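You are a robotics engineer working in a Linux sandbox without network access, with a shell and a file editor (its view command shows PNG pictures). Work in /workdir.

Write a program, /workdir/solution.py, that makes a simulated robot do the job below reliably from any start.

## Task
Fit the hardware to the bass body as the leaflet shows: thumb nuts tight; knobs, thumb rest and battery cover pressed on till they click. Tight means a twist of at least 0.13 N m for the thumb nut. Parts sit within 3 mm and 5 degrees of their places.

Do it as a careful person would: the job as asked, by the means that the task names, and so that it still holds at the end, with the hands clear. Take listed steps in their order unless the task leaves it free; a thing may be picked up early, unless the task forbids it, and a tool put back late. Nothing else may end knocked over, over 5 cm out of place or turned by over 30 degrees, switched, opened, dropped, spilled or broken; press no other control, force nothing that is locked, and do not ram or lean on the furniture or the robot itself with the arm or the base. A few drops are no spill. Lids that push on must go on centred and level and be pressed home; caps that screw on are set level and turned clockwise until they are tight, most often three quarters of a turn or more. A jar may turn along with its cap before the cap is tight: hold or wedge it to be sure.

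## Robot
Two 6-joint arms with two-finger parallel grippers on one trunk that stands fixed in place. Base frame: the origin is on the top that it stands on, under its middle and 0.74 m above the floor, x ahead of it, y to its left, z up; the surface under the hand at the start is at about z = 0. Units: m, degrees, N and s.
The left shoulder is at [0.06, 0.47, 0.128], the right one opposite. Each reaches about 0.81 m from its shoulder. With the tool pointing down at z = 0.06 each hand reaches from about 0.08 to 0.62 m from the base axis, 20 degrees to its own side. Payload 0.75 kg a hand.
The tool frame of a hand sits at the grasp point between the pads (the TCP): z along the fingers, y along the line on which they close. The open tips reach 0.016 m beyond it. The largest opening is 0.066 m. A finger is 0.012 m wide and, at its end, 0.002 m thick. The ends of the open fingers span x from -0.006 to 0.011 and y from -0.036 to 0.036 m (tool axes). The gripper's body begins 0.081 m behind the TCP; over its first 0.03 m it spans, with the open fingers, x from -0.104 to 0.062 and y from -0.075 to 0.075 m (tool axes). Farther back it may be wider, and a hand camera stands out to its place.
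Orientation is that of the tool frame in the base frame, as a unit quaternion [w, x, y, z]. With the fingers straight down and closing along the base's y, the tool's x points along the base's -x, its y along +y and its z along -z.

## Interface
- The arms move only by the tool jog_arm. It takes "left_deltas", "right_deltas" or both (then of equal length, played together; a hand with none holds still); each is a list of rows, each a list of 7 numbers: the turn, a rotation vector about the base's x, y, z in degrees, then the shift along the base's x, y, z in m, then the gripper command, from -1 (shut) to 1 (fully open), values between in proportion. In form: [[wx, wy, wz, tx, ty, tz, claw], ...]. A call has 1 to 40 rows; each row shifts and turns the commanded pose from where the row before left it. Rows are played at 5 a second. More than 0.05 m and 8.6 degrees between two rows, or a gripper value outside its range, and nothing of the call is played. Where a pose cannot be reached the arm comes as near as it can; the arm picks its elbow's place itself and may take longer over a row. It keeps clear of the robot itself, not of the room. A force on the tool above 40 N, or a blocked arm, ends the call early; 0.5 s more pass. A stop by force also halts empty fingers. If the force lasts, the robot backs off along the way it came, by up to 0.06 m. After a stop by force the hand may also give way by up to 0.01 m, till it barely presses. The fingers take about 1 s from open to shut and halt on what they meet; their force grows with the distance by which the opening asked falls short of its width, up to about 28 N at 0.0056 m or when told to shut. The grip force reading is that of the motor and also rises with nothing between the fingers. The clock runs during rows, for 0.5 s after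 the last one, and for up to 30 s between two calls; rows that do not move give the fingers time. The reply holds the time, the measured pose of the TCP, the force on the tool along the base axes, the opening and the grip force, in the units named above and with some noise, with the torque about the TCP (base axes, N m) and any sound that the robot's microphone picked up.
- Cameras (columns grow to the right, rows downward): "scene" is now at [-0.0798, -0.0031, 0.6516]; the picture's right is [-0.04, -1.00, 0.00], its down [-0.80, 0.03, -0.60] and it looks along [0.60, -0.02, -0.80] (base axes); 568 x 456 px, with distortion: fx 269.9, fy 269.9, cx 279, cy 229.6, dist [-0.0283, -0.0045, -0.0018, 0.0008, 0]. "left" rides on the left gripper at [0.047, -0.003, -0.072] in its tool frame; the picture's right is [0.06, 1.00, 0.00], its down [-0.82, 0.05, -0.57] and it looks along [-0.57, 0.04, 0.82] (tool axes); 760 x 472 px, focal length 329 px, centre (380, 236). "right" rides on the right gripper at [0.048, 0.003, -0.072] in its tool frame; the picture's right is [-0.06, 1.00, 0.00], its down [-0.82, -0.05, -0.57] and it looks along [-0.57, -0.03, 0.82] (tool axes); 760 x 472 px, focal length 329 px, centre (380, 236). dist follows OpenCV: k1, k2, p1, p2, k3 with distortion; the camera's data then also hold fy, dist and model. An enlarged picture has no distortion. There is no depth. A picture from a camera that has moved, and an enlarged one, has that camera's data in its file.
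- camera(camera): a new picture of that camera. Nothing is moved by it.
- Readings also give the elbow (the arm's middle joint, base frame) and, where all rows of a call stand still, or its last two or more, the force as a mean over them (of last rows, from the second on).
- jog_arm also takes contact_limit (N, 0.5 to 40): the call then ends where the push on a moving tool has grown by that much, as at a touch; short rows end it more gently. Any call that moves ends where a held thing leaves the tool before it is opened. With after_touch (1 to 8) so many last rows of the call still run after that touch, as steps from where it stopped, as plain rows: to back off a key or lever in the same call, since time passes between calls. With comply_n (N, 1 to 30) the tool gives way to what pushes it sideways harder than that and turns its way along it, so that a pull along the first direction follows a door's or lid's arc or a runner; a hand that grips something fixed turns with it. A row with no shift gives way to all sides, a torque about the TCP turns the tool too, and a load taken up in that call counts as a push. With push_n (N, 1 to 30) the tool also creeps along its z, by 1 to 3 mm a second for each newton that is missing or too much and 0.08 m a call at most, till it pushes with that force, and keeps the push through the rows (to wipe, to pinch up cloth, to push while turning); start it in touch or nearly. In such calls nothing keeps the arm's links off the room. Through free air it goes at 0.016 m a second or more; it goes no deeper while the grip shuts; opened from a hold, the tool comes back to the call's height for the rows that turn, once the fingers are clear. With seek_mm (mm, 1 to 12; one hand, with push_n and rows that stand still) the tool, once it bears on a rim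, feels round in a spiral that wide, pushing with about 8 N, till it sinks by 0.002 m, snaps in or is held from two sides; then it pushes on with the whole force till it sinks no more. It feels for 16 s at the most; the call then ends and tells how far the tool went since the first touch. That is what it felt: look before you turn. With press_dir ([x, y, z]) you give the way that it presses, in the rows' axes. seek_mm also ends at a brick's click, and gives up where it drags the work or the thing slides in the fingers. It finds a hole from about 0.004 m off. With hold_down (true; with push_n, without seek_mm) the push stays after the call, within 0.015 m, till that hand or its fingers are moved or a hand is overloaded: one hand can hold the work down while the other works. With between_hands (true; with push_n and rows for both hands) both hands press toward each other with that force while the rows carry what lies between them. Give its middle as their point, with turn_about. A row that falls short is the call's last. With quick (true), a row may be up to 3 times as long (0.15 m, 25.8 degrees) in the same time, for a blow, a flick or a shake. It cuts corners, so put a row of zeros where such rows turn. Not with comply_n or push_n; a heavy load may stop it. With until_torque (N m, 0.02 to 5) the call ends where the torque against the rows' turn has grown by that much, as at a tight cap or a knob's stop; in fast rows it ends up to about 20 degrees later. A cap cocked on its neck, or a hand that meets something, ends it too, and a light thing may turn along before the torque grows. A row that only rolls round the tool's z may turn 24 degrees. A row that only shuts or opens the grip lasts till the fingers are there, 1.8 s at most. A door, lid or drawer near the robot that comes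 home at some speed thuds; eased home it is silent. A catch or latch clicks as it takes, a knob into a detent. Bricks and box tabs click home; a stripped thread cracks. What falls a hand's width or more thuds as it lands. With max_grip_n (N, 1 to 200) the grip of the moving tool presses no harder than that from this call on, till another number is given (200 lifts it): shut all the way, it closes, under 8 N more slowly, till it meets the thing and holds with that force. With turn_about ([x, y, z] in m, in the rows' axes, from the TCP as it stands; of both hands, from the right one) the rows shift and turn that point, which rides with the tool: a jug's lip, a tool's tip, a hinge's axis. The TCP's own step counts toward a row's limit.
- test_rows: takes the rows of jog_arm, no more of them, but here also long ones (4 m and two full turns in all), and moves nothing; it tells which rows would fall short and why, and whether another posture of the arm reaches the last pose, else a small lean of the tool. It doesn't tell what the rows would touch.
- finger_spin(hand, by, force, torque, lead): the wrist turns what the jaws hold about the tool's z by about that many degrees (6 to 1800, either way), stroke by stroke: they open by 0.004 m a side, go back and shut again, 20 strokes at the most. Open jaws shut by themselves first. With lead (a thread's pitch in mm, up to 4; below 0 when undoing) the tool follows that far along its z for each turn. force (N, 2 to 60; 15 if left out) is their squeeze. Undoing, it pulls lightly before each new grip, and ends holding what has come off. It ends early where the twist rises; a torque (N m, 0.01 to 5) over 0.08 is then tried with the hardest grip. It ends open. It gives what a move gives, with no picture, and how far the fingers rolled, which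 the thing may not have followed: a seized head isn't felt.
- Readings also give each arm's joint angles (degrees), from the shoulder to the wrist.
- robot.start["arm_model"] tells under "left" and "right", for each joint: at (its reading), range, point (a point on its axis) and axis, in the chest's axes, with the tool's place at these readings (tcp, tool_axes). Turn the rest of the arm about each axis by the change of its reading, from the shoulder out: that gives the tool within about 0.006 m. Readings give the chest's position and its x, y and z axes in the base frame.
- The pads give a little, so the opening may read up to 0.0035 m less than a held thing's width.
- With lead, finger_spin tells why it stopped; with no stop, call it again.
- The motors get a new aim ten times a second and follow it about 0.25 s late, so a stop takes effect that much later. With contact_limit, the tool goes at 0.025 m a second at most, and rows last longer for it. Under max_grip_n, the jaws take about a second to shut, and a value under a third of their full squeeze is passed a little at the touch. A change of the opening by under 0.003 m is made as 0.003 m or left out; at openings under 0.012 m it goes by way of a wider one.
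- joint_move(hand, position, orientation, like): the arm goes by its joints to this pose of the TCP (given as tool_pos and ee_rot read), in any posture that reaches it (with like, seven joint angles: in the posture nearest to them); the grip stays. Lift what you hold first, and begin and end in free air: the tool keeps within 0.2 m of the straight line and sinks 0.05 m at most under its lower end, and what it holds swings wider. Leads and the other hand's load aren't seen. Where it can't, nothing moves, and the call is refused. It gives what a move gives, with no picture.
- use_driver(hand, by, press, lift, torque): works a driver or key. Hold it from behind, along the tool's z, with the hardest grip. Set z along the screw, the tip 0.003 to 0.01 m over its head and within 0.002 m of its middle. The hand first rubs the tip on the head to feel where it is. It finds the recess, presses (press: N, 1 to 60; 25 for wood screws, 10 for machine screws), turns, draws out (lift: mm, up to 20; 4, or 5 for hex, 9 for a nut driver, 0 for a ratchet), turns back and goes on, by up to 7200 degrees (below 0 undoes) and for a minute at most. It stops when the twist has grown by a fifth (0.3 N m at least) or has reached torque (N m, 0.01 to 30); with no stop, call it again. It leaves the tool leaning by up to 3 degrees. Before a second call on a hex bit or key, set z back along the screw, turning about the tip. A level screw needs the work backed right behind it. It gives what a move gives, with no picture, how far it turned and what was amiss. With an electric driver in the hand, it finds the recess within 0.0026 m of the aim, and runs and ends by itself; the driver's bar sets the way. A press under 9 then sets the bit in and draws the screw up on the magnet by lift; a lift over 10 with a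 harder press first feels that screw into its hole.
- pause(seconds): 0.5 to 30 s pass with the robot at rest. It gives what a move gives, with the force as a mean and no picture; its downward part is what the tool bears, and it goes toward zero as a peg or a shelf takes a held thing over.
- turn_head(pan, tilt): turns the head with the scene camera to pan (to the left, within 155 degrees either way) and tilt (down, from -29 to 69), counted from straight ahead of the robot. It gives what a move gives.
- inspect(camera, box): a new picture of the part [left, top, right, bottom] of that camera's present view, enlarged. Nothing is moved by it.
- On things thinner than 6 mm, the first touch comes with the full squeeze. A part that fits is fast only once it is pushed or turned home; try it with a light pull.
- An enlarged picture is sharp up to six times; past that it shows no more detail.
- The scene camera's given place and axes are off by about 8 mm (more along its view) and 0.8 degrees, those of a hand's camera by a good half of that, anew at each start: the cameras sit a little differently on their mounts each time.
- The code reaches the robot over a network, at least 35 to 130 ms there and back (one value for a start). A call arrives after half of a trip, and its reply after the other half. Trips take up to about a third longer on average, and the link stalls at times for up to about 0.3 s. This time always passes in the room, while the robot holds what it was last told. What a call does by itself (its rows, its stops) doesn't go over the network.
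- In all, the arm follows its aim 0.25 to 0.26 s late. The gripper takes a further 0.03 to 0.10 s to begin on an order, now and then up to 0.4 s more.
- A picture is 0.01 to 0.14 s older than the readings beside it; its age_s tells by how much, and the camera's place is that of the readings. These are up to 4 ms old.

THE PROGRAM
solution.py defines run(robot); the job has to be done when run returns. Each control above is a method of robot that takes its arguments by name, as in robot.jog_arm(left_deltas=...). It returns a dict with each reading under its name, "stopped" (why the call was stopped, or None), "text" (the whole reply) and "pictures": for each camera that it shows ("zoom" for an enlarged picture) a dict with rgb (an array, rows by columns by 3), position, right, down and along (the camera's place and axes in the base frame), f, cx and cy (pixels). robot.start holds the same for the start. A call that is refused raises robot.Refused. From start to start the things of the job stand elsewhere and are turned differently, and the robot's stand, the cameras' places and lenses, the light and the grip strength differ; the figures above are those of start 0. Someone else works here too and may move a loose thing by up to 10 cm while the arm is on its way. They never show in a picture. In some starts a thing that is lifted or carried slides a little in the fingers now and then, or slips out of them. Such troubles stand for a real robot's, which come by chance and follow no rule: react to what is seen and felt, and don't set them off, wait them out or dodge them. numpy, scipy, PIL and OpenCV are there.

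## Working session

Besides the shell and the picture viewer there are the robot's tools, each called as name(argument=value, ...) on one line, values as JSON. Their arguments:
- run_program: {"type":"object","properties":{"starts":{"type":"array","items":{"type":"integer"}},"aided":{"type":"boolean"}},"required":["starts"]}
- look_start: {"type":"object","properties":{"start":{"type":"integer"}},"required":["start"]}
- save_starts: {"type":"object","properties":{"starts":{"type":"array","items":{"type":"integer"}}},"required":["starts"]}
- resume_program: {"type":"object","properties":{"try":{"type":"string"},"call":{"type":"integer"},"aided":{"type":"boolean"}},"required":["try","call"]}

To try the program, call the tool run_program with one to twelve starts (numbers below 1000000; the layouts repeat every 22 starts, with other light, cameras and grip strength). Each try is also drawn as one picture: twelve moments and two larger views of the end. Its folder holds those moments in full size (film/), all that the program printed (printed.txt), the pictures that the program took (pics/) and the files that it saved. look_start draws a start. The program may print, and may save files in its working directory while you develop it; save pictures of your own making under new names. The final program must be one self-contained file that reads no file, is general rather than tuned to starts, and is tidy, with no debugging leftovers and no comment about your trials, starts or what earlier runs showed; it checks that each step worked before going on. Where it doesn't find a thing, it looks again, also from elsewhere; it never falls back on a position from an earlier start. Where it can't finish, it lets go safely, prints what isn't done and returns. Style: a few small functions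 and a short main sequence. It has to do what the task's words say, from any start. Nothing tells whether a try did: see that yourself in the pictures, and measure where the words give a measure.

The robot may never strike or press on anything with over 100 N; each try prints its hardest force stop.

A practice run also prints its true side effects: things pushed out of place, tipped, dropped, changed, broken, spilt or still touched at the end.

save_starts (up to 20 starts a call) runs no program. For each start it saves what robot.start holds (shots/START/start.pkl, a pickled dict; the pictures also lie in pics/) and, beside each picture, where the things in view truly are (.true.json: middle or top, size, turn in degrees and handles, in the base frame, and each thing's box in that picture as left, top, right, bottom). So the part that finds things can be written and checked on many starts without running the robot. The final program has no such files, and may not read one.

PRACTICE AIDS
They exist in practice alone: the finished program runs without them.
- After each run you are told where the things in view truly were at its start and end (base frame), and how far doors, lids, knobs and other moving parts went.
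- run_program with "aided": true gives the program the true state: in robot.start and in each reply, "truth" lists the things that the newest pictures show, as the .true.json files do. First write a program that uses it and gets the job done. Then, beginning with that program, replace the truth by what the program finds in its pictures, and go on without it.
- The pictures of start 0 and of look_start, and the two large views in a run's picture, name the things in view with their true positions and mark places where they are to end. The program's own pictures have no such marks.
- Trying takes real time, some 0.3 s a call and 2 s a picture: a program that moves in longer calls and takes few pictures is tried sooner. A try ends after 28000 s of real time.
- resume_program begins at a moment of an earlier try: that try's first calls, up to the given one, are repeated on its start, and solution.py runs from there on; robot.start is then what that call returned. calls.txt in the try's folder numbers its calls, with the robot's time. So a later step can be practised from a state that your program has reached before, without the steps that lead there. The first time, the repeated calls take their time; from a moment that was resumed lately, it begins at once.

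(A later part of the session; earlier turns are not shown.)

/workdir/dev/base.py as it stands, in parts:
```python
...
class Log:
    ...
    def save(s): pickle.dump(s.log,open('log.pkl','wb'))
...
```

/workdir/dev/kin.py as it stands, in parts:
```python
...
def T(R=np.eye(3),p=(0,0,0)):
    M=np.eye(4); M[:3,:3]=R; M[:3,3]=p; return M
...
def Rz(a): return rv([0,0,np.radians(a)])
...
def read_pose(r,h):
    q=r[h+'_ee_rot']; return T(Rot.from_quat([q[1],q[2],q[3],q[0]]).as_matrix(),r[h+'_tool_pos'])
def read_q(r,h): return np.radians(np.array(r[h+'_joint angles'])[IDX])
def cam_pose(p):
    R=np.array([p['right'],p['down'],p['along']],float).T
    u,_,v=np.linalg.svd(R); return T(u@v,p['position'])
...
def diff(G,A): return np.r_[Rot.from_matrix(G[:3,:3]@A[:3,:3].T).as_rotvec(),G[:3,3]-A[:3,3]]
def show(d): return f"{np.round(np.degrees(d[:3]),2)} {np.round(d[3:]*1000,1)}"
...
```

```bash
cd /workdir; ls runs; cat runs/004*/printed.txt; ls runs/004*/pics | head -30
```

```text
002_start0
003_start0
004_start0
004_start15
004_start4
004_start7
left 0 None [-0.13  0.86  0.09] [-1.6  4.6  3. ] fk [0.04 0.04 0.02] [-0.  -0.3 -0.5] [54.9, -6.7, 0.0, 103.1, 0.9, 74.1, -0.7]
left 1 None [-0.16  1.29  0.25] [-3.   1.8  2.9] fk [-0.02 -0.03  0.02] [ 0.4 -0.2 -0.2] [45.2, 18.2, 0.0, 76.0, 1.0, 86.6, -30.2]
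left 2 None [-0.19  0.54 -0.09] [0.1 2.4 0. ] fk [ 0.03 -0.08  0.07] [ 0.6  0.2 -0.2] [65.2, 37.0, 0.0, 51.5, 0.5, 91.6, 29.6]
left 3 None [ 0.6  -0.25 -0.66] [-2.6  3.1  0.7] fk [-0.01  0.07  0.02] [-0.4 -0.6  0.2] [45.8, 36.9, 0.0, 57.2, -0.5, 86.2, 89.6]
left 4 None [ 2.54  0.61 -0.29] [  0.7   2.9 -14.8] fk [ 0.04 -0.08  0.12] [ 0.2 -0.1  0.2] [55.7, 36.9, 0.0, 58.3, -1.0, 87.2, 140.0]
left 5 None [ 1.24  1.82 -0.02] [ -2.6   0.8 -12. ] fk [ 0.04 -0.    0.06] [ 0.1 -0.2 -0.2] [50.5, 28.4, 0.0, 76.3, 0.6, 77.5, -0.2]
left 6 None [1.12 1.43 0.24] [-0.7  3.3  0.5] fk [ 0.02 -0.09 -0.05] [-0.1 -0.3  0. ] [55.3, 44.5, 0.0, 45.5, 0.4, 91.7, -90.1]
left 7 None [3.57 1.68 0.38] [  0.2   2.3 -14.2] fk [-0.1  -0.05  0.09] [0.2 0.1 0. ] [60.5, 33.2, 0.0, 64.7, -0.3, 85.9, -139.6]
left 8 None [ 0.03  0.95 -0.37] [-1.6  5.3 -0.5] fk [-0.01 -0.03 -0.09] [-0.2 -0.4  0.2] [55.1, 37.3, 0.0, 57.0, 1.1, 66.3, -1.1]
left 9 None [-0.42  0.75 -0.18] [ 0.6 -1.4  3.7] fk [-0.03 -0.02 -0.  ] [ 0.7 -0.5  0.2] [54.8, -26.6, 0.0, 111.3, 1.0, 85.4, -0.9]
left 10 None [ 0.13  2.1  -0.12] [-3.1  0.9  2.6] fk [ 0.02 -0.11  0.1 ] [0.5 0.  0.1] [6.8, 14.4, 0.0, 78.4, 17.7, 98.7, -117.6]
right 0 None [ 0.34  0.83 -0.03] [-0.8 -4.   2.6] fk [-0.07  0.01 -0.05] [ 0.2 -0.4 -0.1] [55.3, -6.7, 0.0, 103.1, 1.0, 73.9, -0.9]
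right 1 None [ 0.69  0.1  -0.01] [ 0.6 -3.6  2.4] fk [-0.05  0.02  0.01] [ 0.1 -0.2 -0.1] [65.7, 17.3, 0.0, 77.4, 0.4, 84.8, 29.5]
right 2 None [ 0.16  1.29 -0.08] [-2.1 -1.   1.1] fk [ 0.   -0.02 -0.03] [ 0.2 -0.4 -0.5] [45.8, 37.7, 0.0, 50.1, 1.0, 93.0, -30.2]
right 3 None [-1.22  1.43 -0.49] [ 1.3 -2.9  0.8] fk [ 0.06 -0.1   0.01] [0.1 0.1 0.2] [65.6, 38.7, 0.0, 54.0, 0.7, 88.9, -90.1]
right 4 None [-3.29  1.96 -0.02] [ -1.    0.1 -18.2] fk [-0.    0.02  0.06] [-0.  -0.2  0. ] [56.3, 38.6, 0.0, 56.0, -0.2, 89.2, -139.9]
right 5 None [-1.26  1.92 -0.03] [  0.2  -2.4 -13.9] fk [-0.05 -0.06  0.03] [-0.3 -0.  -0.7] [60.6, 28.5, 0.0, 76.6, 1.0, 77.0, -0.8]
right 6 None [-0.46 -0.34  0.53] [-1.8 -1.9  0.8] fk [ 0.07 -0.06 -0.08] [ 0.7 -0.5  0.3] [56.3, 42.9, 0.0, 48.3, -0.5, 88.9, 89.7]
right 7 None [-2.76  0.95  0.34] [ -0.8  -0.6 -16. ] fk [-0.02 -0.04  0.02] [ 0.   0.3 -0.2] [51.6, 32.7, 0.0, 65.9, -1.0, 84.1, 140.2]
right 8 None [0.24 1.07 0.11] [-3.3 -4.1 -0.4] fk [-0.07 -0.02  0.11] [ 0.1 -0.1 -0.6] [55.8, 37.2, 0.0, 57.3, 1.2, 66.0, -0.7]
right 9 None [0.23 1.02 0.13] [2.  1.7 1.5] fk [-0.04  0.04  0.09] [ 0.2 -0.2 -0.1] [55.0, -26.3, 0.0, 111.5, 1.2, 85.3, -1.3]
right 10 None [-0.23  1.7   0.19] [-1.4 -1.2  3. ] fk [ 0.03 -0.06  0.01] [-0.3  0.1 -0.1] [7.4, 14.4, 0.0, 78.3, 17.6, 98.5, -117.8]
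left 0 None [-0.14  0.92  0.38] [0.7 5.  5.1] fk [ 0.07  0.11 -0.09] [-0.5 -0.1 -0.4] [65.7, -6.8, 0.0, 102.8, 1.1, 74.4, -0.8]
left 1 None [-0.21  1.45 -0.05] [-2.8  1.1  4.9] fk [ 0.1   0.07 -0.1 ] [-0.3 -0.1 -0.3] [56.3, 18.3, 0.0, 75.5, 1.3, 87.0, -30.6]
left 2 None [-0.69  0.42 -0.04] [1.5 3.9 1.7] fk [0.03 0.01 0.  ] [ 0.5 -0.1 -0.3] [76.1, 36.1, 0.0, 52.8, 0.6, 90.6, 29.4]
left 3 None [ 0.64 -0.53 -0.6 ] [-3.   2.   4.3] fk [-0.14 -0.04  0.03] [-0.1 -0.6  0.4] [57.1, 36.9, 0.0, 56.5, -0.7, 86.7, 89.9]
left 4 None [ 2.47 -0.44 -0.21] [ 0.5  0.9 -5.1] fk [ 0.06 -0.03  0.01] [-0.1  0.  -0.3] [67.1, 36.7, 0.0, 56.9, -1.4, 88.5, 140.3]
left 5 None [1.41 1.69 0.03] [-1.3  1.1 -9.9] fk [-0.07 -0.07  0.02] [0.7 0.1 0.1] [61.3, 28.3, 0.0, 76.0, 0.8, 77.7, -0.5]
left 6 None [1.54 1.61 0.28] [1.4 1.5 1.1] fk [-0.13 -0.06  0.06] [ 0.5 -0.   0.5] [66.1, 45.6, 0.0, 43.3, 0.8, 93.0, -90.2]
left 7 None [3.76 1.08 0.38] [  2.3  -0.2 -12.9] fk [ 0.13  0.04 -0.03] [ 0.6  0.3 -0.5] [71.4, 34.0, 0.0, 63.2, -0.2, 86.8, -139.9]
left 8 None [ 0.16  1.12 -0.38] [1.2 3.3 0.8] fk [ 0.02  0.06 -0.01] [-0.5 -0.  -0.3] [66.0, 38.0, 0.0, 55.6, 1.4, 67.1, -1.2]
left 9 None [-0.37  0.87 -0.52] [ 1.5 -4.4  4.5] fk [-0.03  0.14 -0.02] [-0.3 -0.3  0.1] [65.8, -26.1, 0.0, 110.8, 1.3, 85.4, -1.3]
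left 10 None [ 0.5   2.15 -0.23] [-0.3 -1.3  4.1] fk [0.06 0.06 0.04] [ 0.2  0.2 -0.3] [18.1, 15.2, 0.0, 77.1, 17.8, 99.4, -117.3]
right 0 None [-0.09  1.13  0.12] [-1.  -5.3  2.4] fk [-0.01  0.02 -0.07] [ 0.3 -0.4 -0.4] [66.2, -6.8, 0.0, 103.3, 1.2, 74.1, -1.1]
right 1 None [ 0.37  0.29 -0.14] [ 2.  -4.6  1.8] fk [-0.08 -0.07  0.01] [-0.1 -0.2  0.1] [76.6, 17.3, 0.0, 77.5, 0.3, 85.0, 29.6]
right 2 None [-0.05  1.22 -0.39] [-1.6 -3.5  0.1] fk [0.05 0.   0.01] [ 0.4  0.  -0.5] [56.6, 37.2, 0.0, 51.2, 1.0, 92.3, -30.1]
right 3 None [-1.83  1.13 -0.39] [ 0.7 -4.8 -1.2] fk [ 0.13 -0.07  0.06] [ 0.5 -0.   0.3] [76.6, 38.3, 0.0, 55.1, 0.6, 88.5, -90.2]
right 4 None [-3.55  1.03  0.01] [ -2.2  -0.9 -16.8] fk [ 0.05  0.02 -0.1 ] [ 0.  -0.4  0.1] [67.4, 38.0, 0.0, 56.8, -0.4, 88.8, -139.6]
right 5 None [-1.81  1.52  0.28] [  0.6  -3.3 -13.6] fk [-0.05  0.03 -0.1 ] [ 0.3 -0.2 -0. ] [71.5, 28.4, 0.0, 76.6, 0.9, 77.3, -1.0]
right 6 None [-0.   -0.58  0.34] [-2.6 -2.2  0.1] fk [-0.03  0.   -0.03] [ 0.5 -0.  -0.3] [67.4, 42.5, 0.0, 49.3, -0.5, 88.0, 90.0]
right 7 None [-2.72  0.28  0.2 ] [ -3.2  -1.7 -13.9] fk [-0.   -0.02  0.02] [ 0.2 -0.2  0.2] [62.7, 31.9, 0.0, 66.8, -1.0, 83.8, 140.5]
right 8 None [-0.17  1.1   0.1 ] [-3.5 -4.2 -0.6] fk [-0.05  0.06  0.  ] [ 0.1  0.  -0.2] [66.9, 37.4, 0.0, 56.9, 1.1, 66.4, -0.4]
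right 9 None [0.36 1.28 0.21] [-1.1  3.2  3.4] fk [ 0.01 -0.04  0.  ] [ 0.1 -0.2  0.1] [66.5, -26.5, 0.0, 111.3, 1.4, 85.4, -0.7]
right 10 None [-0.72  2.06  0.22] [-1.6 -0.5  2. ] fk [ 0.05 -0.07  0.04] [-0.1  0.   0. ] [18.5, 14.7, 0.0, 78.1, 17.6, 98.8, -117.6]
left 0 None [-0.03  1.13  0.23] [-1.2  5.2  4. ] fk [-0.05  0.03  0.04] [0.1 0.2 0.2] [62.5, -6.8, 0.0, 102.9, 1.2, 74.4, -0.8]
left 1 None [-0.16  1.37  0.03] [-3.7  1.5  4.2] fk [ 0.02 -0.07  0.07] [-0.3 -0.2 -0.1] [53.2, 18.1, 0.0, 75.9, 1.1, 86.7, -30.2]
left 2 None [-0.41  0.53 -0.05] [-0.8  1.3  2.5] fk [-0.11  0.02 -0.05] [-0.2 -0.3  0.1] [73.2, 37.0, 0.0, 51.0, 0.7, 91.7, 29.7]
left 3 None [ 0.47 -0.33 -0.25] [-3.5  2.6  2.7] fk [ 0.16 -0.01  0.04] [-0.5  0.2 -0.2] [53.8, 36.8, 0.0, 57.1, -0.6, 86.4, 90.2]
left 4 None [ 2.7   0.09 -0.26] [ 0.5  2.6 -9.8] fk [-0.11 -0.06  0.13] [0.3 0.2 0.8] [63.6, 36.7, 0.0, 57.6, -1.1, 88.0, 140.1]
left 5 None [ 0.95  1.7  -0.18] [ -0.9   1.2 -10.9] fk [-0.06  0.01  0.05] [ 0.1 -0.1  0.5] [58.0, 28.2, 0.0, 76.3, 1.0, 77.2, -0.8]
left 6 None [1.52 1.54 0.24] [0.1 3.8 1.2] fk [0.11 0.12 0.08] [-0.8 -0.1 -0.1] [63.0, 45.0, 0.0, 44.5, 0.7, 92.7, -90.1]
left 7 None [3.92 1.02 0.12] [  2.3   1.7 -12.5] fk [-0.03  0.13  0.08] [-0.1  0.4 -0.4] [68.2, 33.6, 0.0, 63.8, -0.4, 86.6, -140.0]
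left 8 None [ 0.1   1.08 -0.48] [ 2.   2.9 -0.1] fk [-0.01 -0.05  0.05] [-0.1 -0.2  0.6] [62.7, 38.3, 0.0, 55.1, 1.3, 67.2, -1.3]
left 9 None [-0.22  0.94 -0.44] [ 2.2 -1.6  4.3] fk [-0.13  0.04  0.07] [-0.3  0.3  0.3] [62.1, -26.5, 0.0, 111.1, 1.3, 85.6, -1.6]
left 10 None [ 0.15  1.76 -0.35] [0.4 1.5 3.3] fk [0.04 0.03 0.02] [-0.1 -0.  -0. ] [14.5, 14.9, 0.0, 77.6, 17.8, 98.9, -118.0]
right 0 None [ 0.18  0.99 -0.41] [-1.8 -5.2  3.9] fk [-0.07 -0.01  0.06] [-0.1 -0.2 -0.1] [62.2, -7.0, 0.0, 103.2, 1.0, 74.2, -0.5]
right 1 None [ 0.47  0.06 -0.08] [ 0.5 -2.6  1.9] fk [ 0.1  -0.05  0.02] [-0.4  0.5  0.6] [72.7, 17.5, 0.0, 77.1, 0.2, 84.9, 29.8]
right 2 None [-0.01  1.22 -0.11] [-5.  -2.2  2.1] fk [ 0.09 -0.    0.01] [-0.   0.2 -0.1] [52.8, 36.9, 0.0, 51.3, 1.0, 92.5, -30.0]
right 3 None [-1.64  1.41 -0.61] [-0.6 -3.6  1.8] fk [ 0.08 -0.03  0.05] [0.1 0.2 0.8] [72.5, 38.5, 0.0, 54.1, 0.8, 89.3, -89.9]
right 4 None [-3.38  1.66 -0.28] [ -3.4  -0.9 -15.5] fk [ 0.   -0.05 -0.16] [ 0.1  0.2 -0.1] [63.2, 38.0, 0.0, 56.6, -0.1, 89.1, -139.3]
right 5 None [-1.34  1.58 -0.01] [ -0.3  -5.2 -12. ] fk [ 0.1  -0.01  0.02] [-0.1  0.4  0.6] [67.3, 27.6, 0.0, 77.5, 1.0, 76.7, -0.9]
right 6 None [-0.55 -0.81  0.17] [-3.5 -4.1 -0.1] fk [0.04 0.02 0.02] [-0.4  0.4 -0.4] [63.4, 42.1, 0.0, 50.1, -0.9, 87.9, 90.3]
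right 7 None [-3.03  0.36  0.38] [ -2.2  -1.1 -12.9] fk [0.06 0.04 0.02] [-0.  -0.1  0.3] [58.5, 32.2, 0.0, 66.1, -1.2, 84.4, 140.3]
right 8 None [-0.03  0.81 -0.  ] [-2.8 -5.8 -1.3] fk [ 0.02 -0.05 -0.02] [0.3 0.3 0.3] [62.6, 36.9, 0.0, 57.9, 0.8, 65.6, -0.4]
right 9 None [ 0.71  0.76 -0.25] [ 0.2 -0.4  4. ] fk [ 0.06 -0.03 -0.  ] [-0.3  0.4  0.3] [62.0, -27.3, 0.0, 111.8, 1.1, 85.2, -0.6]
right 10 None [-0.43  2.07 -0.07] [-2.3 -3.7  1.9] fk [ 0.05 -0.05 -0.09] [ 0.2  0.3 -0. ] [13.8, 14.4, 0.0, 78.6, 17.7, 98.6, -117.8]
left 0 None [-0.12  0.98  0.33] [-0.9  3.6  1.9] fk [0.03 0.04 0.02] [-0.2 -0.1  0.1] [58.6, -6.5, 0.0, 103.0, 1.0, 74.0, -0.5]
left 1 None [-0.28  1.28  0.33] [-2.3  0.6  0.2] fk [-0.02 -0.06 -0.01] [-0.4  0.   0.3] [49.0, 18.3, 0.0, 76.3, 1.1, 86.0, -30.1]
left 2 None [-0.39  0.62 -0.11] [0.6 1.6 1.8] fk [-0.08 -0.07  0.12] [ 0.2 -0.4 -0.1] [68.9, 37.1, 0.0, 51.0, 0.7, 91.7, 29.6]
left 3 None [ 0.56 -0.53 -0.46] [-4.7  1.4 -0.8] fk [0.01 0.17 0.05] [ 0.1  0.  -0.3] [49.8, 36.8, 0.0, 57.8, -0.6, 85.6, 90.1]
left 4 None [ 2.44 -0.04 -0.03] [ -2.2   1.  -12.6] fk [ 0.02  0.05 -0.01] [0.  0.1 0.2] [59.9, 36.5, 0.0, 58.6, -1.2, 87.0, 140.6]
left 5 None [0.84 1.63 0.4 ] [ -1.9   1.1 -12.7] fk [-0.09 -0.01 -0.04] [-0.7 -0.2  0.5] [54.1, 28.0, 0.0, 77.0, 0.9, 76.6, -0.1]
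left 6 None [0.99 1.58 0.26] [ 0.1  1.9 -0.4] fk [-0.   -0.12  0.06] [ 0.2  0.  -0.2] [58.9, 44.9, 0.0, 45.0, 0.7, 91.7, -90.1]
left 7 None [3.78 1.76 0.4 ] [  0.4   0.4 -14.3] fk [-0.11 -0.09  0.03] [-0.1 -0.3  0.7] [64.3, 33.8, 0.0, 63.6, -0.1, 86.6, -139.6]
left 8 None [-0.06  1.17 -0.52] [ 0.4  4.9 -1.9] fk [-0.01 -0.    0.04] [-0.5 -0.2 -0. ] [58.6, 37.6, 0.0, 56.8, 1.5, 66.2, -1.4]
left 9 None [-0.45  1.   -0.26] [ 1.2 -0.2  3.2] fk [ 0.02 -0.02 -0.  ] [-0.2 -0.2 -0.1] [58.1, -26.8, 0.0, 111.6, 1.3, 85.4, -1.4]
left 10 None [ 0.2   2.02 -0.27] [-2.4  0.3  3.6] fk [-0.02 -0.02  0.12] [0.1 0.1 0.1] [10.6, 14.5, 0.0, 78.1, 17.8, 98.9, -117.6]
right 0 None [ 0.12  0.99 -0.27] [-1.2 -5.4  2. ] fk [-0.01 -0.16  0.04] [0.1 0.1 0.3] [64.1, -6.9, 0.0, 103.4, 0.9, 73.8, -0.6]
right 1 None [0.53 0.22 0.01] [ 1.6 -2.6  1.1] fk [-0.04 -0.07 -0.05] [ 0.4 -0.3  0.6] [74.3, 17.6, 0.0, 77.1, 0.3, 84.9, 29.5]
right 2 None [-0.03  1.22 -0.19] [ 0.3 -1.   0.5] fk [-0.01  0.06  0.02] [ 0.  -0.2 -0.6] [54.3, 38.2, 0.0, 49.4, 1.0, 93.2, -30.3]
right 3 None [-1.58  1.14 -0.28] [ 1.4 -3.   1.4] fk [ 0.01 -0.03  0.04] [-0.  -0.2  0.4] [74.3, 38.7, 0.0, 53.9, 0.6, 89.2, -90.3]
right 4 None [-3.51  1.58 -0.39] [ -0.2  -1.5 -17.3] fk [-0.05 -0.11 -0.01] [-0.1  0.   0.2] [64.8, 38.4, 0.0, 56.2, -0.2, 89.2, -139.6]
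right 5 None [-1.85  1.65  0.03] [  1.1  -3.  -12.8] fk [-0.05  0.01  0.04] [-0.4 -0.4 -0. ] [69.2, 28.5, 0.0, 76.3, 0.9, 77.6, -0.9]
right 6 None [-0.44 -0.37  0.28] [-2.  -3.1  1.3] fk [ 0.01 -0.04  0.02] [ 0.1 -0.2  0.4] [65.0, 42.7, 0.0, 48.6, -0.5, 88.9, 89.9]
right 7 None [-3.05  0.47  0.22] [ -1.8  -2.7 -14.2] fk [ 0.07  0.05 -0.01] [-0.1 -0.3  0.5] [60.2, 32.1, 0.0, 66.5, -1.0, 84.2, 140.3]
right 8 None [-0.01  0.6   0.29] [-2.1 -4.7  1.8] fk [-0.1   0.01 -0.09] [ 0.4 -0.5 -0.4] [64.5, 37.1, 0.0, 57.1, 0.7, 66.2, -0.6]
right 9 None [-0.11  1.09  0.15] [0.3 1.  6.2] fk [ 0.01 -0.01  0.04] [ 0.2 -0.1  0.4] [63.9, -26.4, 0.0, 110.6, 1.1, 86.4, -1.0]
right 10 None [-0.41  1.65  0.03] [-2.2 -2.5  4.5] fk [ 0.07 -0.02 -0.03] [ 0.5 -0.4  0.2] [15.8, 14.2, 0.0, 78.3, 17.7, 98.7, -117.8]
runs/004_start0/pics:
000_left.json
000_left.png
000_right.json
000_right.png
000_scene.json
000_scene.png
004_scene.json
004_scene.png
005_zoom.json
005_zoom.png
006_zoom.json
006_zoom.png
007_zoom.json
007_zoom.png
008_zoom.json
008_zoom.png
009_zoom.json
009_zoom.png
010_zoom.json
010_zoom.png
011_zoom.json
011_zoom.png
013_left.json
013_left.png
016_left.json
016_left.png
018_left.json
018_left.png
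021_left.json
```

```bash
cd /workdir
cd runs/004_start0/pics; python3 -c "
from PIL import Image
W=Image.new('RGB',(568*3,456*2))
for i in range(6):
    W.paste(Image.open(f'{6+i:03d}_zoom.png'),((i//2)*568,(1-i%2)*456))
W.save('/tmp/b.png')
"
```

```text
(no output)
```

View /tmp/b.png

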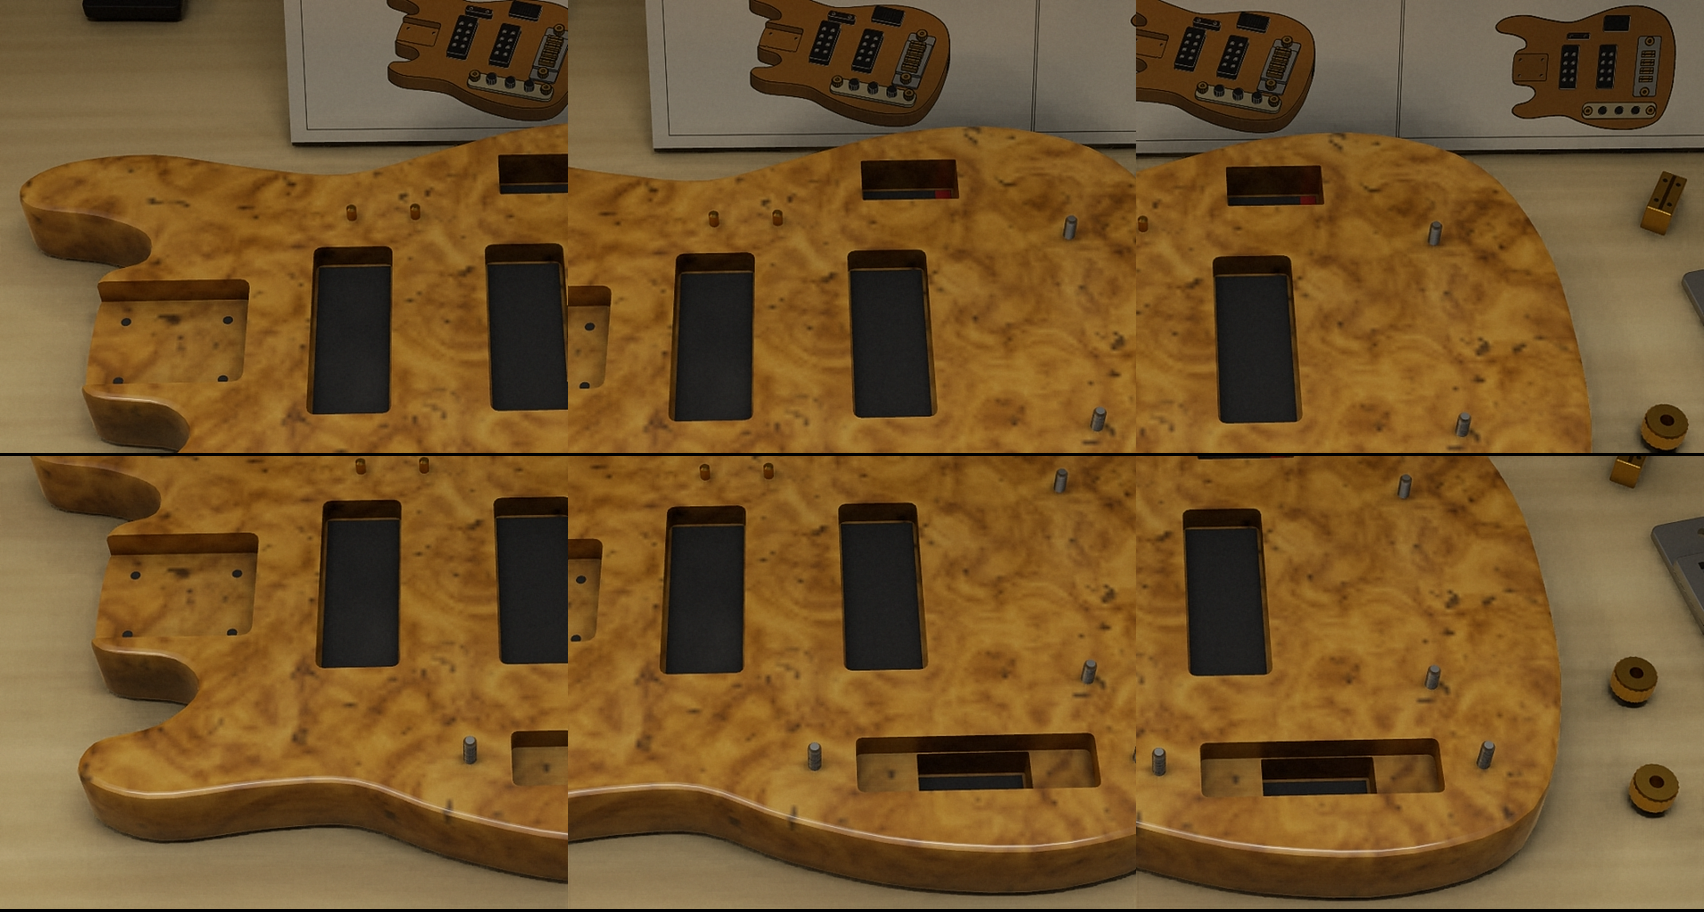

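```bash
cd /workdir; cat > dev/data.py <<'EOF'
import pickle,glob,json,os,cv2,numpy as np
from kin import *
def load(run):
    """list of (picture dict incl. rgb, last reading, camera name, call kwargs)"""
    L=pickle.load(open(run+'/log.pkl','rb')); files=sorted(glob.glob(run+'/pics/*.png')); out=[]; last=L[0][2]
    files=[f for f in files if not os.path.basename(f).startswith('000')]; i=0
    for n,k,r in L[1:]:
        if 'left_tool_pos' in r: last=r
        for c,p in r['pictures'].items():
            p=dict(p); p['file']=files[i]; p['rgb']=cv2.imread(files[i])[:,:,::-1].copy(); i+=1
            out.append(dict(pic=p,read=last,cam=k['camera'],kind=n,truth=r.get('truth')))
    return L,out
def Kof(p): return np.array([[p['f'],0,p['cx']],[0,p['f'],p['cy']],[0,0,1.]])
def proj(p,C,P):
    x=(np.atleast_2d(P)-C[:3,3])@C[:3,:3]; return x[:,:2]/x[:,2:]*p['f']+[p['cx'],p['cy']]
def Hplane(p,C,z,x0,y0,res):
    W=np.linalg.inv(C); M=np.array([[res,0,x0],[0,-res,y0],[0,0,z],[0,0,1.]]); return Kof(p)@W[:3]@M
def ortho(p,C,z,x0,y0,res,w,h,img=None):
    H=Hplane(p,C,z,x0,y0,res); img=p['rgb'] if img is None else img
    o=cv2.warpPerspective(img,H,(w,h),flags=cv2.INTER_CUBIC|cv2.WARP_INVERSE_MAP)
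    m=cv2.warpPerspective(np.ones(img.shape[:2],np.uint8),H,(w,h),flags=cv2.INTER_NEAREST|cv2.WARP_INVERSE_MAP)
    xx,yy=np.meshgrid(np.arange(w),np.arange(h)); m[(H[2,0]*xx+H[2,1]*yy+H[2,2])<=0.01]=0
    return o,m
def save(name,img): cv2.imwrite(name,np.ascontiguousarray(img[:,:,::-1]) if img.ndim==3 else img)
EOF
cat > dev/ba.py <<'EOF'
import sys; sys.path.insert(0,'/workdir/dev')
from data import *
X0,Y0=-0.22,0.16; ZT=0.042
def flat(o,m,res):
    g=np.log(o[...,:2].astype(np.float32).mean(2)+10); m=m.astype(np.float32)
    wood=(o[...,0].astype(int)>30)&(o[...,0]>o[...,2]*1.15); m=m*wood
    b=lambda a,s: cv2.GaussianBlur(a*m,(0,0),s/res)/(cv2.GaussianBlur(m,(0,0),s/res)+1e-6)
    return (b(g,max(0.0005,0.6*res))-b(g,0.003))*m,m
def match(ref,rm,cur,cm,half,s,step):
    out=[]; h,w=ref.shape
    for y in range(half+s,h-half-s,step):
        for x in range(half+s,w-half-s,step):
            if cm[y-half:y+half+1,x-half:x+half+1].mean()<0.98 or rm[y-half:y+half+1,x-half:x+half+1].mean()<(0.98 if s<8 else 0.8): continue
            c=cv2.matchTemplate(cur[y-half-s:y+half+s+1,x-half-s:x+half+s+1],ref[y-half:y+half+1,x-half:x+half+1],cv2.TM_CCOEFF_NORMED)
            _,v,_,(i,j)=cv2.minMaxLoc(c)
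            if v<0.6 or not(0<i<2*s and 0<j<2*s): continue
            n=c[j-1:j+2,i-1:i+2]; g=np.array([n[1,2]-n[1,0],n[2,1]-n[0,1]])/2; xy=(n[2,2]+n[0,0]-n[0,2]-n[2,0])/4
            d=-np.linalg.solve([[n[1,2]+n[1,0]-2*v,xy],[xy,n[2,1]+n[0,1]-2*v]],g)
            if np.abs(d).max()>1: continue
            out.append((x,y,x+i-s+d[0],y+j-s+d[1],v))
    return np.array(out)
def track(p,C,refs,levels=((0.0012,12,28,8),(0.0012,10,5,10),(0.0004,15,4,20),(0.0004,15,3,20)),solve=True):
    for res,half,s,step in levels:
        w,h=int(0.44/res),int(0.32/res)
        cur,cm=flat(*ortho(p,C,ZT,X0,Y0,res,w,h),res); ref,rm=refs[res]
        M=match(ref,rm,cur,cm,half,s,step)
        if len(M)<8: return None
        P=np.c_[X0+M[:,0]*res,Y0-M[:,1]*res,np.full(len(M),ZT)]; Q=np.c_[X0+M[:,2]*res,Y0-M[:,3]*res,np.full(len(M),ZT)]
        u=proj(p,C,Q)
        H,inl=cv2.findHomography(M[:,:2],M[:,2:4],cv2.RANSAC,2.0 if s>3 else 1.0); inl=inl.ravel()>0
        W=np.linalg.inv(C); r,t=cv2.solvePnPRefineLM(P[inl],u[inl],Kof(p),None,cv2.Rodrigues(W[:3,:3])[0],W[:3,3].reshape(3,1).copy())
        if solve: C=np.linalg.inv(T(cv2.Rodrigues(r)[0],t.ravel()))
    return C,P[inl],u[inl]
def mosaic(views,res,z=ZT):
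    w,h=int(0.44/res),int(0.32/res); S=np.zeros((h,w,3)); N=np.zeros((h,w))+1e-9
    for p,C in views:
        o,m=ortho(p,C,z,X0,Y0,res,w,h); wt=np.minimum(cv2.distanceTransform(cv2.erode(m,np.ones((5,5))),cv2.DIST_L2,3),100); S+=o*wt[...,None]; N+=wt
    return (S/N[...,None]).astype(np.uint8),(N>1e-6).astype(np.uint8)
if __name__=='__main__':
    D={}
    for s in (0,4,7,15):
        L,V=load(f'/workdir/runs/004_start{s}'); b=L[0][2]['truth'][0]; assert b['name']=='bass body'
        B=T(Rz(b['yaw']),[*b['centre'][:2],0])
        for v in V: v['C0']=np.linalg.inv(B)@cam_pose(v['pic']); v['B']=B
        D[s]=V
    vs=[(v['pic'],v['C0']) for v in D[0][2:8]]
    refs={res:flat(*mosaic(vs,res),res) for res in (0.0012,0.0004)}
    save('/tmp/a.png',mosaic(vs,0.0004)[0])
    obs=[]
    for s,V in D.items():
        for i,v in enumerate(V):
            if i<2: continue
            r=track(v['pic'],v['C0'],refs)
            if r is None or len(r[1])<30: print(s,i,'fail'); continue
            e=np.linalg.norm(proj(v['pic'],r[0],r[1])-r[2],axis=1)
            obs.append(dict(s=s,i=i,cam=v['cam'],C=r[0],C0=v['C0'],P=r[1],u=r[2],pic={k:x for k,x in v['pic'].items() if k!='rgb'},B=v['B'],read=v['read']))
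            if s==4: print(s,i,v['cam'],len(e),round(np.median(e),2),show(diff(r[0],v['C0'])))
    pickle.dump(obs,open('/tmp/obs.pkl','wb'))
EOF
time python3 dev/ba.py
```

```text
4 2 scene 264 0.16 [-0.15 -0.17 -0.54] [-15.    5.7   8.5]
4 3 scene 293 0.23 [-0.32 -0.22 -0.62] [-16.2   8.    9.1]
4 4 scene 518 0.24 [-0.14 -0.24 -0.56] [-15.    5.8   6.5]
4 5 scene 563 0.21 [-0.18 -0.1  -0.6 ] [-13.9   6.5   8.3]
4 6 scene 404 0.16 [-0.11 -0.12 -0.55] [-13.2   5.4   7. ]
4 7 scene 443 0.14 [-0.13 -0.11 -0.59] [-13.7   5.8   7.6]
4 8 left 583 0.28 [-0.33  1.19  5.43] [-6.4  2.9  4.5]
4 9 left 507 0.39 [0.44 0.52 5.5 ] [-7.4  2.4  5.4]
4 10 left 367 0.22 [-0.17  0.28  5.53] [-6.   3.3  3.9]
4 11 left 245 0.22 [-0.25 -0.05  5.56] [0.5 2.7 4.5]
4 12 left 186 0.27 [ 0.08 -0.61  5.44] [-0.2  6.8  4.3]
4 13 left 385 0.38 [0.19 0.2  5.64] [-6.6  1.2  4. ]
4 14 left 239 0.29 [0.93 0.1  5.61] [-8.1  8.5  4.2]
4 15 left 184 0.25 [ 1.03 -0.22  5.59] [-3.2 10.5  4. ]
4 16 left 199 0.24 [-1.09  2.1   4.99] [-7.9  3.4  3.6]
4 17 left 660 0.19 [-0.45  1.07  5.49] [-6.2  2.5  2.7]
4 18 left 245 0.1 [1.94 1.98 4.96] [-4.9  6.2  7. ]
4 19 right 563 0.09 [ 2.05  3.68 -1.28] [-3.4 -1.7  6.8]
4 20 right 459 0.15 [ 0.96  3.74 -1.32] [-1.6 -3.2  9.5]
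4 21 right 428 0.37 [ 2.92  3.72 -0.81] [ 0.8 -4.6  3.8]
4 22 right 143 0.31 [ 1.35  5.47 -1.05] [-0.3  3.1  2.3]
4 23 right 207 0.35 [ 1.51  5.02 -1.22] [-5.3  1.9  3.8]
4 24 right 283 0.33 [ 1.67  3.79 -2.01] [-0.1 -1.8  7.1]
4 25 right 408 0.36 [ 0.89  3.59 -1.13] [-5.1 -6.8  9.4]
4 26 right 203 0.32 [ 1.09  4.33 -1.66] [-7.9 -2.9  8.3]
4 27 right 203 0.15 [ 1.82  3.55 -1.44] [ 1.8 -4.9  6.6]
4 28 right 614 0.07 [ 2.06  3.65 -0.44] [-5.9 -1.3  7.4]
4 29 fail
real	1m12.458s
user	1m12.647s
sys	0m0.727s
```

View /tmp/a.png

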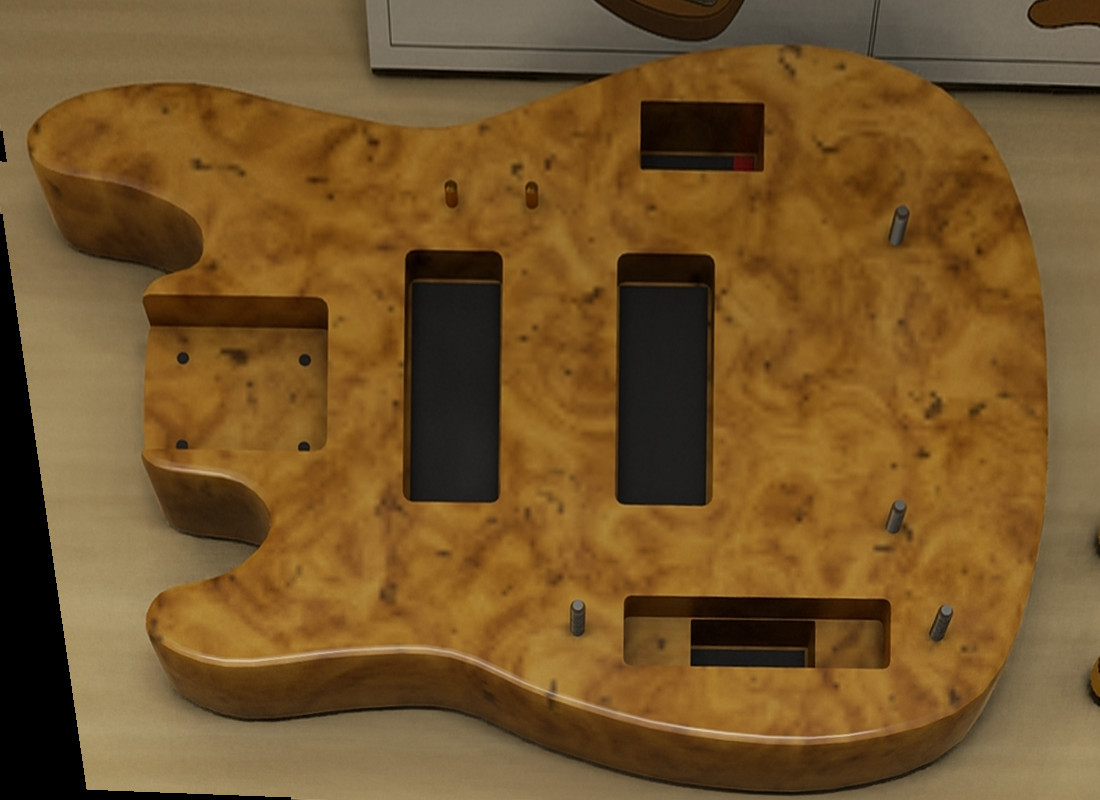

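```bash
cd /workdir; cat > dev/ba2.py <<'EOF'
import sys; sys.path.insert(0,'/workdir/dev')
from ba import *
from scipy.optimize import least_squares
obs=pickle.load(open('/tmp/obs.pkl','rb'))
def warp(P,a):
    w=1+a[2]*P[:,0]+a[3]*P[:,1]
    return np.c_[((1+a[0])*P[:,0]+a[1]*P[:,1])/w,(a[1]*P[:,0]+(1-a[0])*P[:,1])/w,P[:,2]]
def pnp(o,P):
    W=np.linalg.inv(o['C']); r,t=cv2.solvePnPRefineLM(P,o['u'],Kof(o['pic']),None,cv2.Rodrigues(W[:3,:3])[0],W[:3,3].reshape(3,1).copy())
    return np.linalg.inv(T(cv2.Rodrigues(r)[0],t.ravel()))
def res(a):
    out=[]
    for o in obs:
        if o['cam']=='scene': continue
        P=warp(o['P'],a); out.append((proj(o['pic'],pnp(o,P),P)-o['u']).ravel())
    return np.concatenate(out)
r=least_squares(res,np.zeros(4),loss='soft_l1',f_scale=0.2,diff_step=None,x_scale=1e-3,jac='3-point'); print(r.x,np.median(np.abs(res(np.zeros(4)))),np.median(np.abs(r.fun)))
for o in obs: o['P']=warp(o['P'],r.x); o['C']=pnp(o,o['P'])
pickle.dump(obs,open('/tmp/obs2.pkl','wb'))
# arm error model: true = Bfix * fk(q+dq) * X
for s in (0,4,7,15):
    L=pickle.load(open(f'/workdir/runs/004_start{s}/log.pkl','rb'))
    sc=[o for o in obs if o['s']==s and o['cam']=='scene']
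    print('scene',s,show(np.median([diff(o['B']@o['C'],o['B']@o['C0']) for o in sc],0)))
    for h in ('left','right'):
        O=[o for o in obs if o['s']==s and o['cam']==h and len(o['P'])>100]
        print(s,h)
        for o in O[:11]:
            Tr=read_pose(o['read'],h); X=np.linalg.inv(Tr)@o['B']@o['C0']
            Tt=o['B']@o['C']@np.linalg.inv(X); d=diff(Tt,Tr); 
            if s in (0,4) and h=='right': print('   ',show(d),' tool frame',show(np.r_[Tr[:3,:3].T@d[:3],Tr[:3,:3].T@d[3:]]),o['read'][h+'_joint angles'])
EOF
time python3 dev/ba2.py
```

```text
[-0.00104201  0.00229424 -0.01309091 -0.004065  ] 0.12037533815224322 0.07428508833467617
scene 0 [-0.38 -0.13 -0.16] [-1.1  5.2 -1.4]
0 left
0 right
    [ 1.72 -0.74 -0.78] [-2.6  7.1  9.1]  tool frame [-0.21 -1.86  0.8 ] [-6.   6.3 -8.1] [55.3, -6.7, 0.0, 103.1, 1.0, 73.9, -0.9]
    [ 1.87 -0.96 -0.93] [-2.1 10.2  9.4]  tool frame [-0.94 -1.89  0.91] [-4.4  9.6 -9.3] [65.7, 17.3, 0.0, 77.4, 0.4, 84.8, 29.5]
    [ 1.27 -0.72 -1.05] [-1.3  5.1  8.6]  tool frame [ 0.39 -1.43  1.02] [-4.6  2.7 -8.6] [45.8, 37.7, 0.0, 50.1, 1.0, 93.0, -30.2]
    [-0.01 -0.68 -0.95] [5.7 8.3 8.9]  tool frame [-0.15  0.6   0.99] [ 7.4 -6.  -9.6] [56.3, 38.6, 0.0, 56.0, -0.2, 89.2, -139.9]
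    [ 1.74 -0.69 -0.83] [-1.5  8.2  9.2]  tool frame [-0.26 -1.87  0.79] [-6.2  5.5 -9.3] [60.6, 28.5, 0.0, 76.6, 1.0, 77.0, -0.8]
    [ 0.96 -1.9  -0.96] [ 0.1 12.3  8.7]  tool frame [-1.84 -1.06  0.98] [ 6.6 10.3 -8.8] [56.3, 42.9, 0.0, 48.3, -0.5, 88.9, 89.7]
    [-0.03 -1.72 -0.84] [ 3.6 12.2  8.6]  tool frame [-1.68 -0.06  0.92] [11.7  3.8 -9.3] [51.6, 32.7, 0.0, 65.9, -1.0, 84.1, 140.2]
    [ 1.78 -0.74 -0.7 ] [-2.6  5.4  8.8]  tool frame [-0.12 -1.9   0.75] [-5.7  5.3 -7.2] [55.8, 37.2, 0.0, 57.3, 1.2, 66.0, -0.7]
    [ 1.71 -0.74 -0.91] [-3.1  7.6  9.3]  tool frame [-0.18 -1.85  0.92] [-6.1  6.9 -8.3] [55.0, -26.3, 0.0, 111.5, 1.2, 85.3, -1.3]
    [-0.44 -0.01 -0.95] [1.  0.2 5.8]  tool frame [0.1  0.33 0.98] [-1.6 -0.7 -5.6] [7.4, 14.4, 0.0, 78.3, 17.6, 98.5, -117.8]
scene 4 [ 0.21 -0.07 -0.44] [-13.6   1.8   8.9]
4 left
4 right
    [ 2.42  3.39 -1.31] [-6.6  0.2  5.9]  tool frame [-3.85 -0.61  1.98] [ 1.9  6.  -6.2] [62.2, -7.0, 0.0, 103.2, 1.0, 74.2, -0.5]
    [ 1.46  3.54 -1.22] [-5.6 -3.2  6.8]  tool frame [-3.48  1.6   1.25] [ 6.3  1.5 -6.8] [72.7, 17.5, 0.0, 77.1, 0.2, 84.9, 29.8]
    [ 3.18  3.42 -0.81] [-3.5 -1.   6.3]  tool frame [-3.8  -2.75  0.74] [ 1.5  3.4 -6.2] [52.8, 36.9, 0.0, 51.3, 1.0, 92.5, -30.0]
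    [ 1.54  5.06 -1.09] [-6.4  5.9  7.4]  tool frame [-0.06 -5.32  0.9 ] [-8.  -3.4 -7.4] [72.5, 38.5, 0.0, 54.1, 0.8, 89.3, -89.9]
    [ 1.72  4.94 -1.27] [-11.3   5.3   7.5]  tool frame [ 3.54 -3.94  0.93] [-8.8 -9.  -7.5] [63.2, 38.0, 0.0, 56.6, -0.1, 89.1, -139.3]
    [ 2.05  3.62 -1.96] [-3.3 -0.2  7. ]  tool frame [-4.19 -0.57  1.82] [ 1.7  3.1 -6.9] [67.3, 27.6, 0.0, 77.5, 1.0, 76.7, -0.9]
    [ 1.2   3.58 -1.07] [-10.3  -6.1   6.7]  tool frame [0.57 3.73 1.05] [  6.3 -10.1  -6.8] [63.4, 42.1, 0.0, 50.1, -0.9, 87.9, 90.3]
    [ 1.38  4.14 -1.53] [-15.   -1.    7.1]  tool frame [3.98 1.98 1.3 ] [  0.8 -15.1  -7. ] [58.5, 32.2, 0.0, 66.1, -1.2, 84.4, 140.3]
    [ 2.28  3.27 -1.37] [-0.  -4.2  6.5]  tool frame [-3.26 -0.56  2.6 ] [ 1.3 -1.8 -7.4] [62.6, 36.9, 0.0, 57.9, 0.8, 65.6, -0.4]
    [ 2.43  3.35 -0.48] [-9.9  1.4  5.9]  tool frame [-3.94 -0.63  1.19] [ 2.2  9.5 -6.2] [62.0, -27.3, 0.0, 111.8, 1.1, 85.2, -0.6]
scene 7 [-0.87  0.1  -0.1 ] [ 5.5 -4.3  1.7]
7 left
7 right
scene 15 [ 0.11 -0.3  -0.04] [ -0.9   4.5 -16.7]
15 left
15 right
real	0m4.329s
user	0m4.904s
sys	0m0.104s
```

```bash
cd /workdir; cat > dev/ba3.py <<'EOF'
import sys; sys.path.insert(0,'/workdir/dev')
from data import *
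from scipy.optimize import least_squares
obs=pickle.load(open('/tmp/obs2.pkl','rb'))
np.set_printoptions(precision=2,suppress=True,linewidth=200)
def E(v): return T(rv(v[:3]),v[3:])
def grav(k,q):
    A,J,pt=k.fk(q,True); ax=J[:3].T
    com=[(pt[1]+pt[2])/2,(pt[2]+pt[4])/2,pt[4]+0.45*(A[:3,3]-pt[4])]; m=[0.8,0.6,0.9]; first=[1,3,5]
    return np.array([sum(np.dot(ax[j],np.cross(c-pt[j],[0,0,-9.8*w])) for c,w,f in zip(com,m,first) if j<=f) for j in range(6)])
S={}
for s in (0,4,7,15):
    L=pickle.load(open(f'/workdir/runs/004_start{s}/log.pkl','rb')); O=[o for o in obs if o['s']==s and o['cam']!='scene' and len(o['P'])>100]
    K={h:Kin(L[0][2],h) for h in ('left','right')}
    for o in O:
        h=o['cam']; Tr=read_pose(o['read'],h); o['q']=K[h].ik(Tr,read_q(o['read'],h)); o['X']=np.linalg.inv(Tr)@o['B']@o['C0']; o['g']=grav(K[h],o['q']); o['Tr']=Tr
    def res(x,mode,full=False):
        out=[]
        for o in O:
            h=o['cam']; a=x[7:].reshape(2,-1)[int(h=='right')]
            dq=a[:6]+(a[12:18]*o['g'] if mode else 0)
            Tt=K[h].fk(o['q']+dq)@E(a[6:12])
            C=o['C'].copy(); C[:3,3]=(C[:3,3]-[0,0,0.042])*(1+x[6])+[0,0,0.042]
            d=diff(o['B']@E(x[:6])@C@np.linalg.inv(o['X']),Tt); out.append(np.r_[np.degrees(d[:3]),d[3:]*1000])
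        if full: return np.array(out)
        return np.r_[(np.array(out)/[0.15,0.15,0.15,0.5,0.5,0.5]).ravel(),x[:2]/0.0005,x[2:6]/[0.01,0.003,0.003,0.005],x[7:]/0.05]
    for mode in (0,1):
        r=least_squares(res,np.zeros(7+36),args=(mode,),x_scale=1e-3); e=res(r.x,mode,True)
        print(s,mode,'rms',np.sqrt((e**2).mean(0)),'B',show(r.x[:6]),'scale',round(r.x[6],4))
        if mode:
            for a in r.x[7:].reshape(2,-1): print('     dq',np.degrees(a[:6]),'X',show(a[6:12]),'c',np.degrees(a[12:]))
EOF
time python3 dev/ba3.py
```

```text
0 0 rms [0.09 0.06 0.04 0.46 0.34 0.3 ] B [ 0.03 -0.02  1.02] [ 4.5 -2.4 -2.1] scale 0.0006
0 1 rms [0.08 0.07 0.03 0.46 0.31 0.25] B [ 0.02 -0.02  0.98] [ 4.9 -2.7 -1.2] scale 0.0012
     dq [-1.38 -0.37  1.1   2.82 -0.83  0.66] X [ 0.35 -0.67 -0.66] [-0.6 -2.7  6.1] c [ 0.    0.   -0.06 -0.42 -0.07 -0.  ]
     dq [ 0.44 -0.33  0.67 -0.49 -1.2   0.21] X [-0.71 -0.63  0.21] [ 3.3  1.8 -8. ] c [-0.    0.03 -0.13  0.44 -0.24 -0.  ]
4 0 rms [0.11 0.06 0.05 0.73 0.65 0.49] B [-0.02 -0.03  0.6 ] [ 5.8 -2.  -2.2] scale -0.0002
4 1 rms [0.1  0.07 0.05 0.72 0.56 0.35] B [-0.02 -0.03  0.57] [ 5.2 -2.6 -0.9] scale 0.0018
     dq [-0.19 -0.44  0.58 -0.15 -0.14  2.98] X [ 0.43 -0.05 -2.98] [-1.2 -0.1 -5.4] c [ 0.    0.03  0.04 -0.31 -0.24 -0.  ]
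     dq [-1.49 -1.08  1.    4.41  0.72 -0.59] X [ 0.17 -0.74 -0.59] [-0.8 -6.  -2.6] c [ 0.    0.06 -0.17  1.76 -0.3   0.  ]
7 0 rms [0.09 0.07 0.06 0.52 0.42 0.58] B [-0.04 -0.07  0.21] [ 2.7 -3.  -3.8] scale 0.0047
7 1 rms [0.1  0.07 0.06 0.49 0.39 0.51] B [-0.04 -0.05  0.23] [ 2.4 -3.2 -4.6] scale 0.0036
     dq [ 0.97  0.31 -0.07 -2.04 -1.22 -0.88] X [ 0.07 -0.02  0.88] [-3.8 -1.1  2.1] c [ 0.   -0.01 -0.1   0.03  0.47 -0.01]
     dq [ 0.32  0.75 -1.78 -1.74 -0.3   1.15] X [-0.18  0.23  1.15] [-1.2 -3.3  7.9] c [-0.   -0.02  0.39 -1.44 -0.25 -0.  ]
15 0 rms [0.04 0.06 0.03 0.14 0.16 0.29] B [-0.03  0.02 -0.13] [ 6.  -4.5 -1.2] scale 0.003
15 1 rms [0.04 0.04 0.03 0.14 0.13 0.27] B [-0.02  0.02 -0.14] [ 5.9 -4.3 -0.9] scale 0.0035
     dq [ 1.63  0.13  0.04 -3.46 -1.04  2.14] X [-0.05 -0.03 -2.14] [2.7 1.  7.2] c [ 0.    0.   -0.11  0.32  0.25 -0.  ]
     dq [-1.21 -0.44  0.6   2.61  0.92  0.11] X [-0.01 -0.56  0.11] [ 1.2 -1.2  5.3] c [-0.    0.   -0.1   0.74 -0.31 -0.  ]
real	0m17.423s
user	0m24.679s
sys	0m0.122s
```

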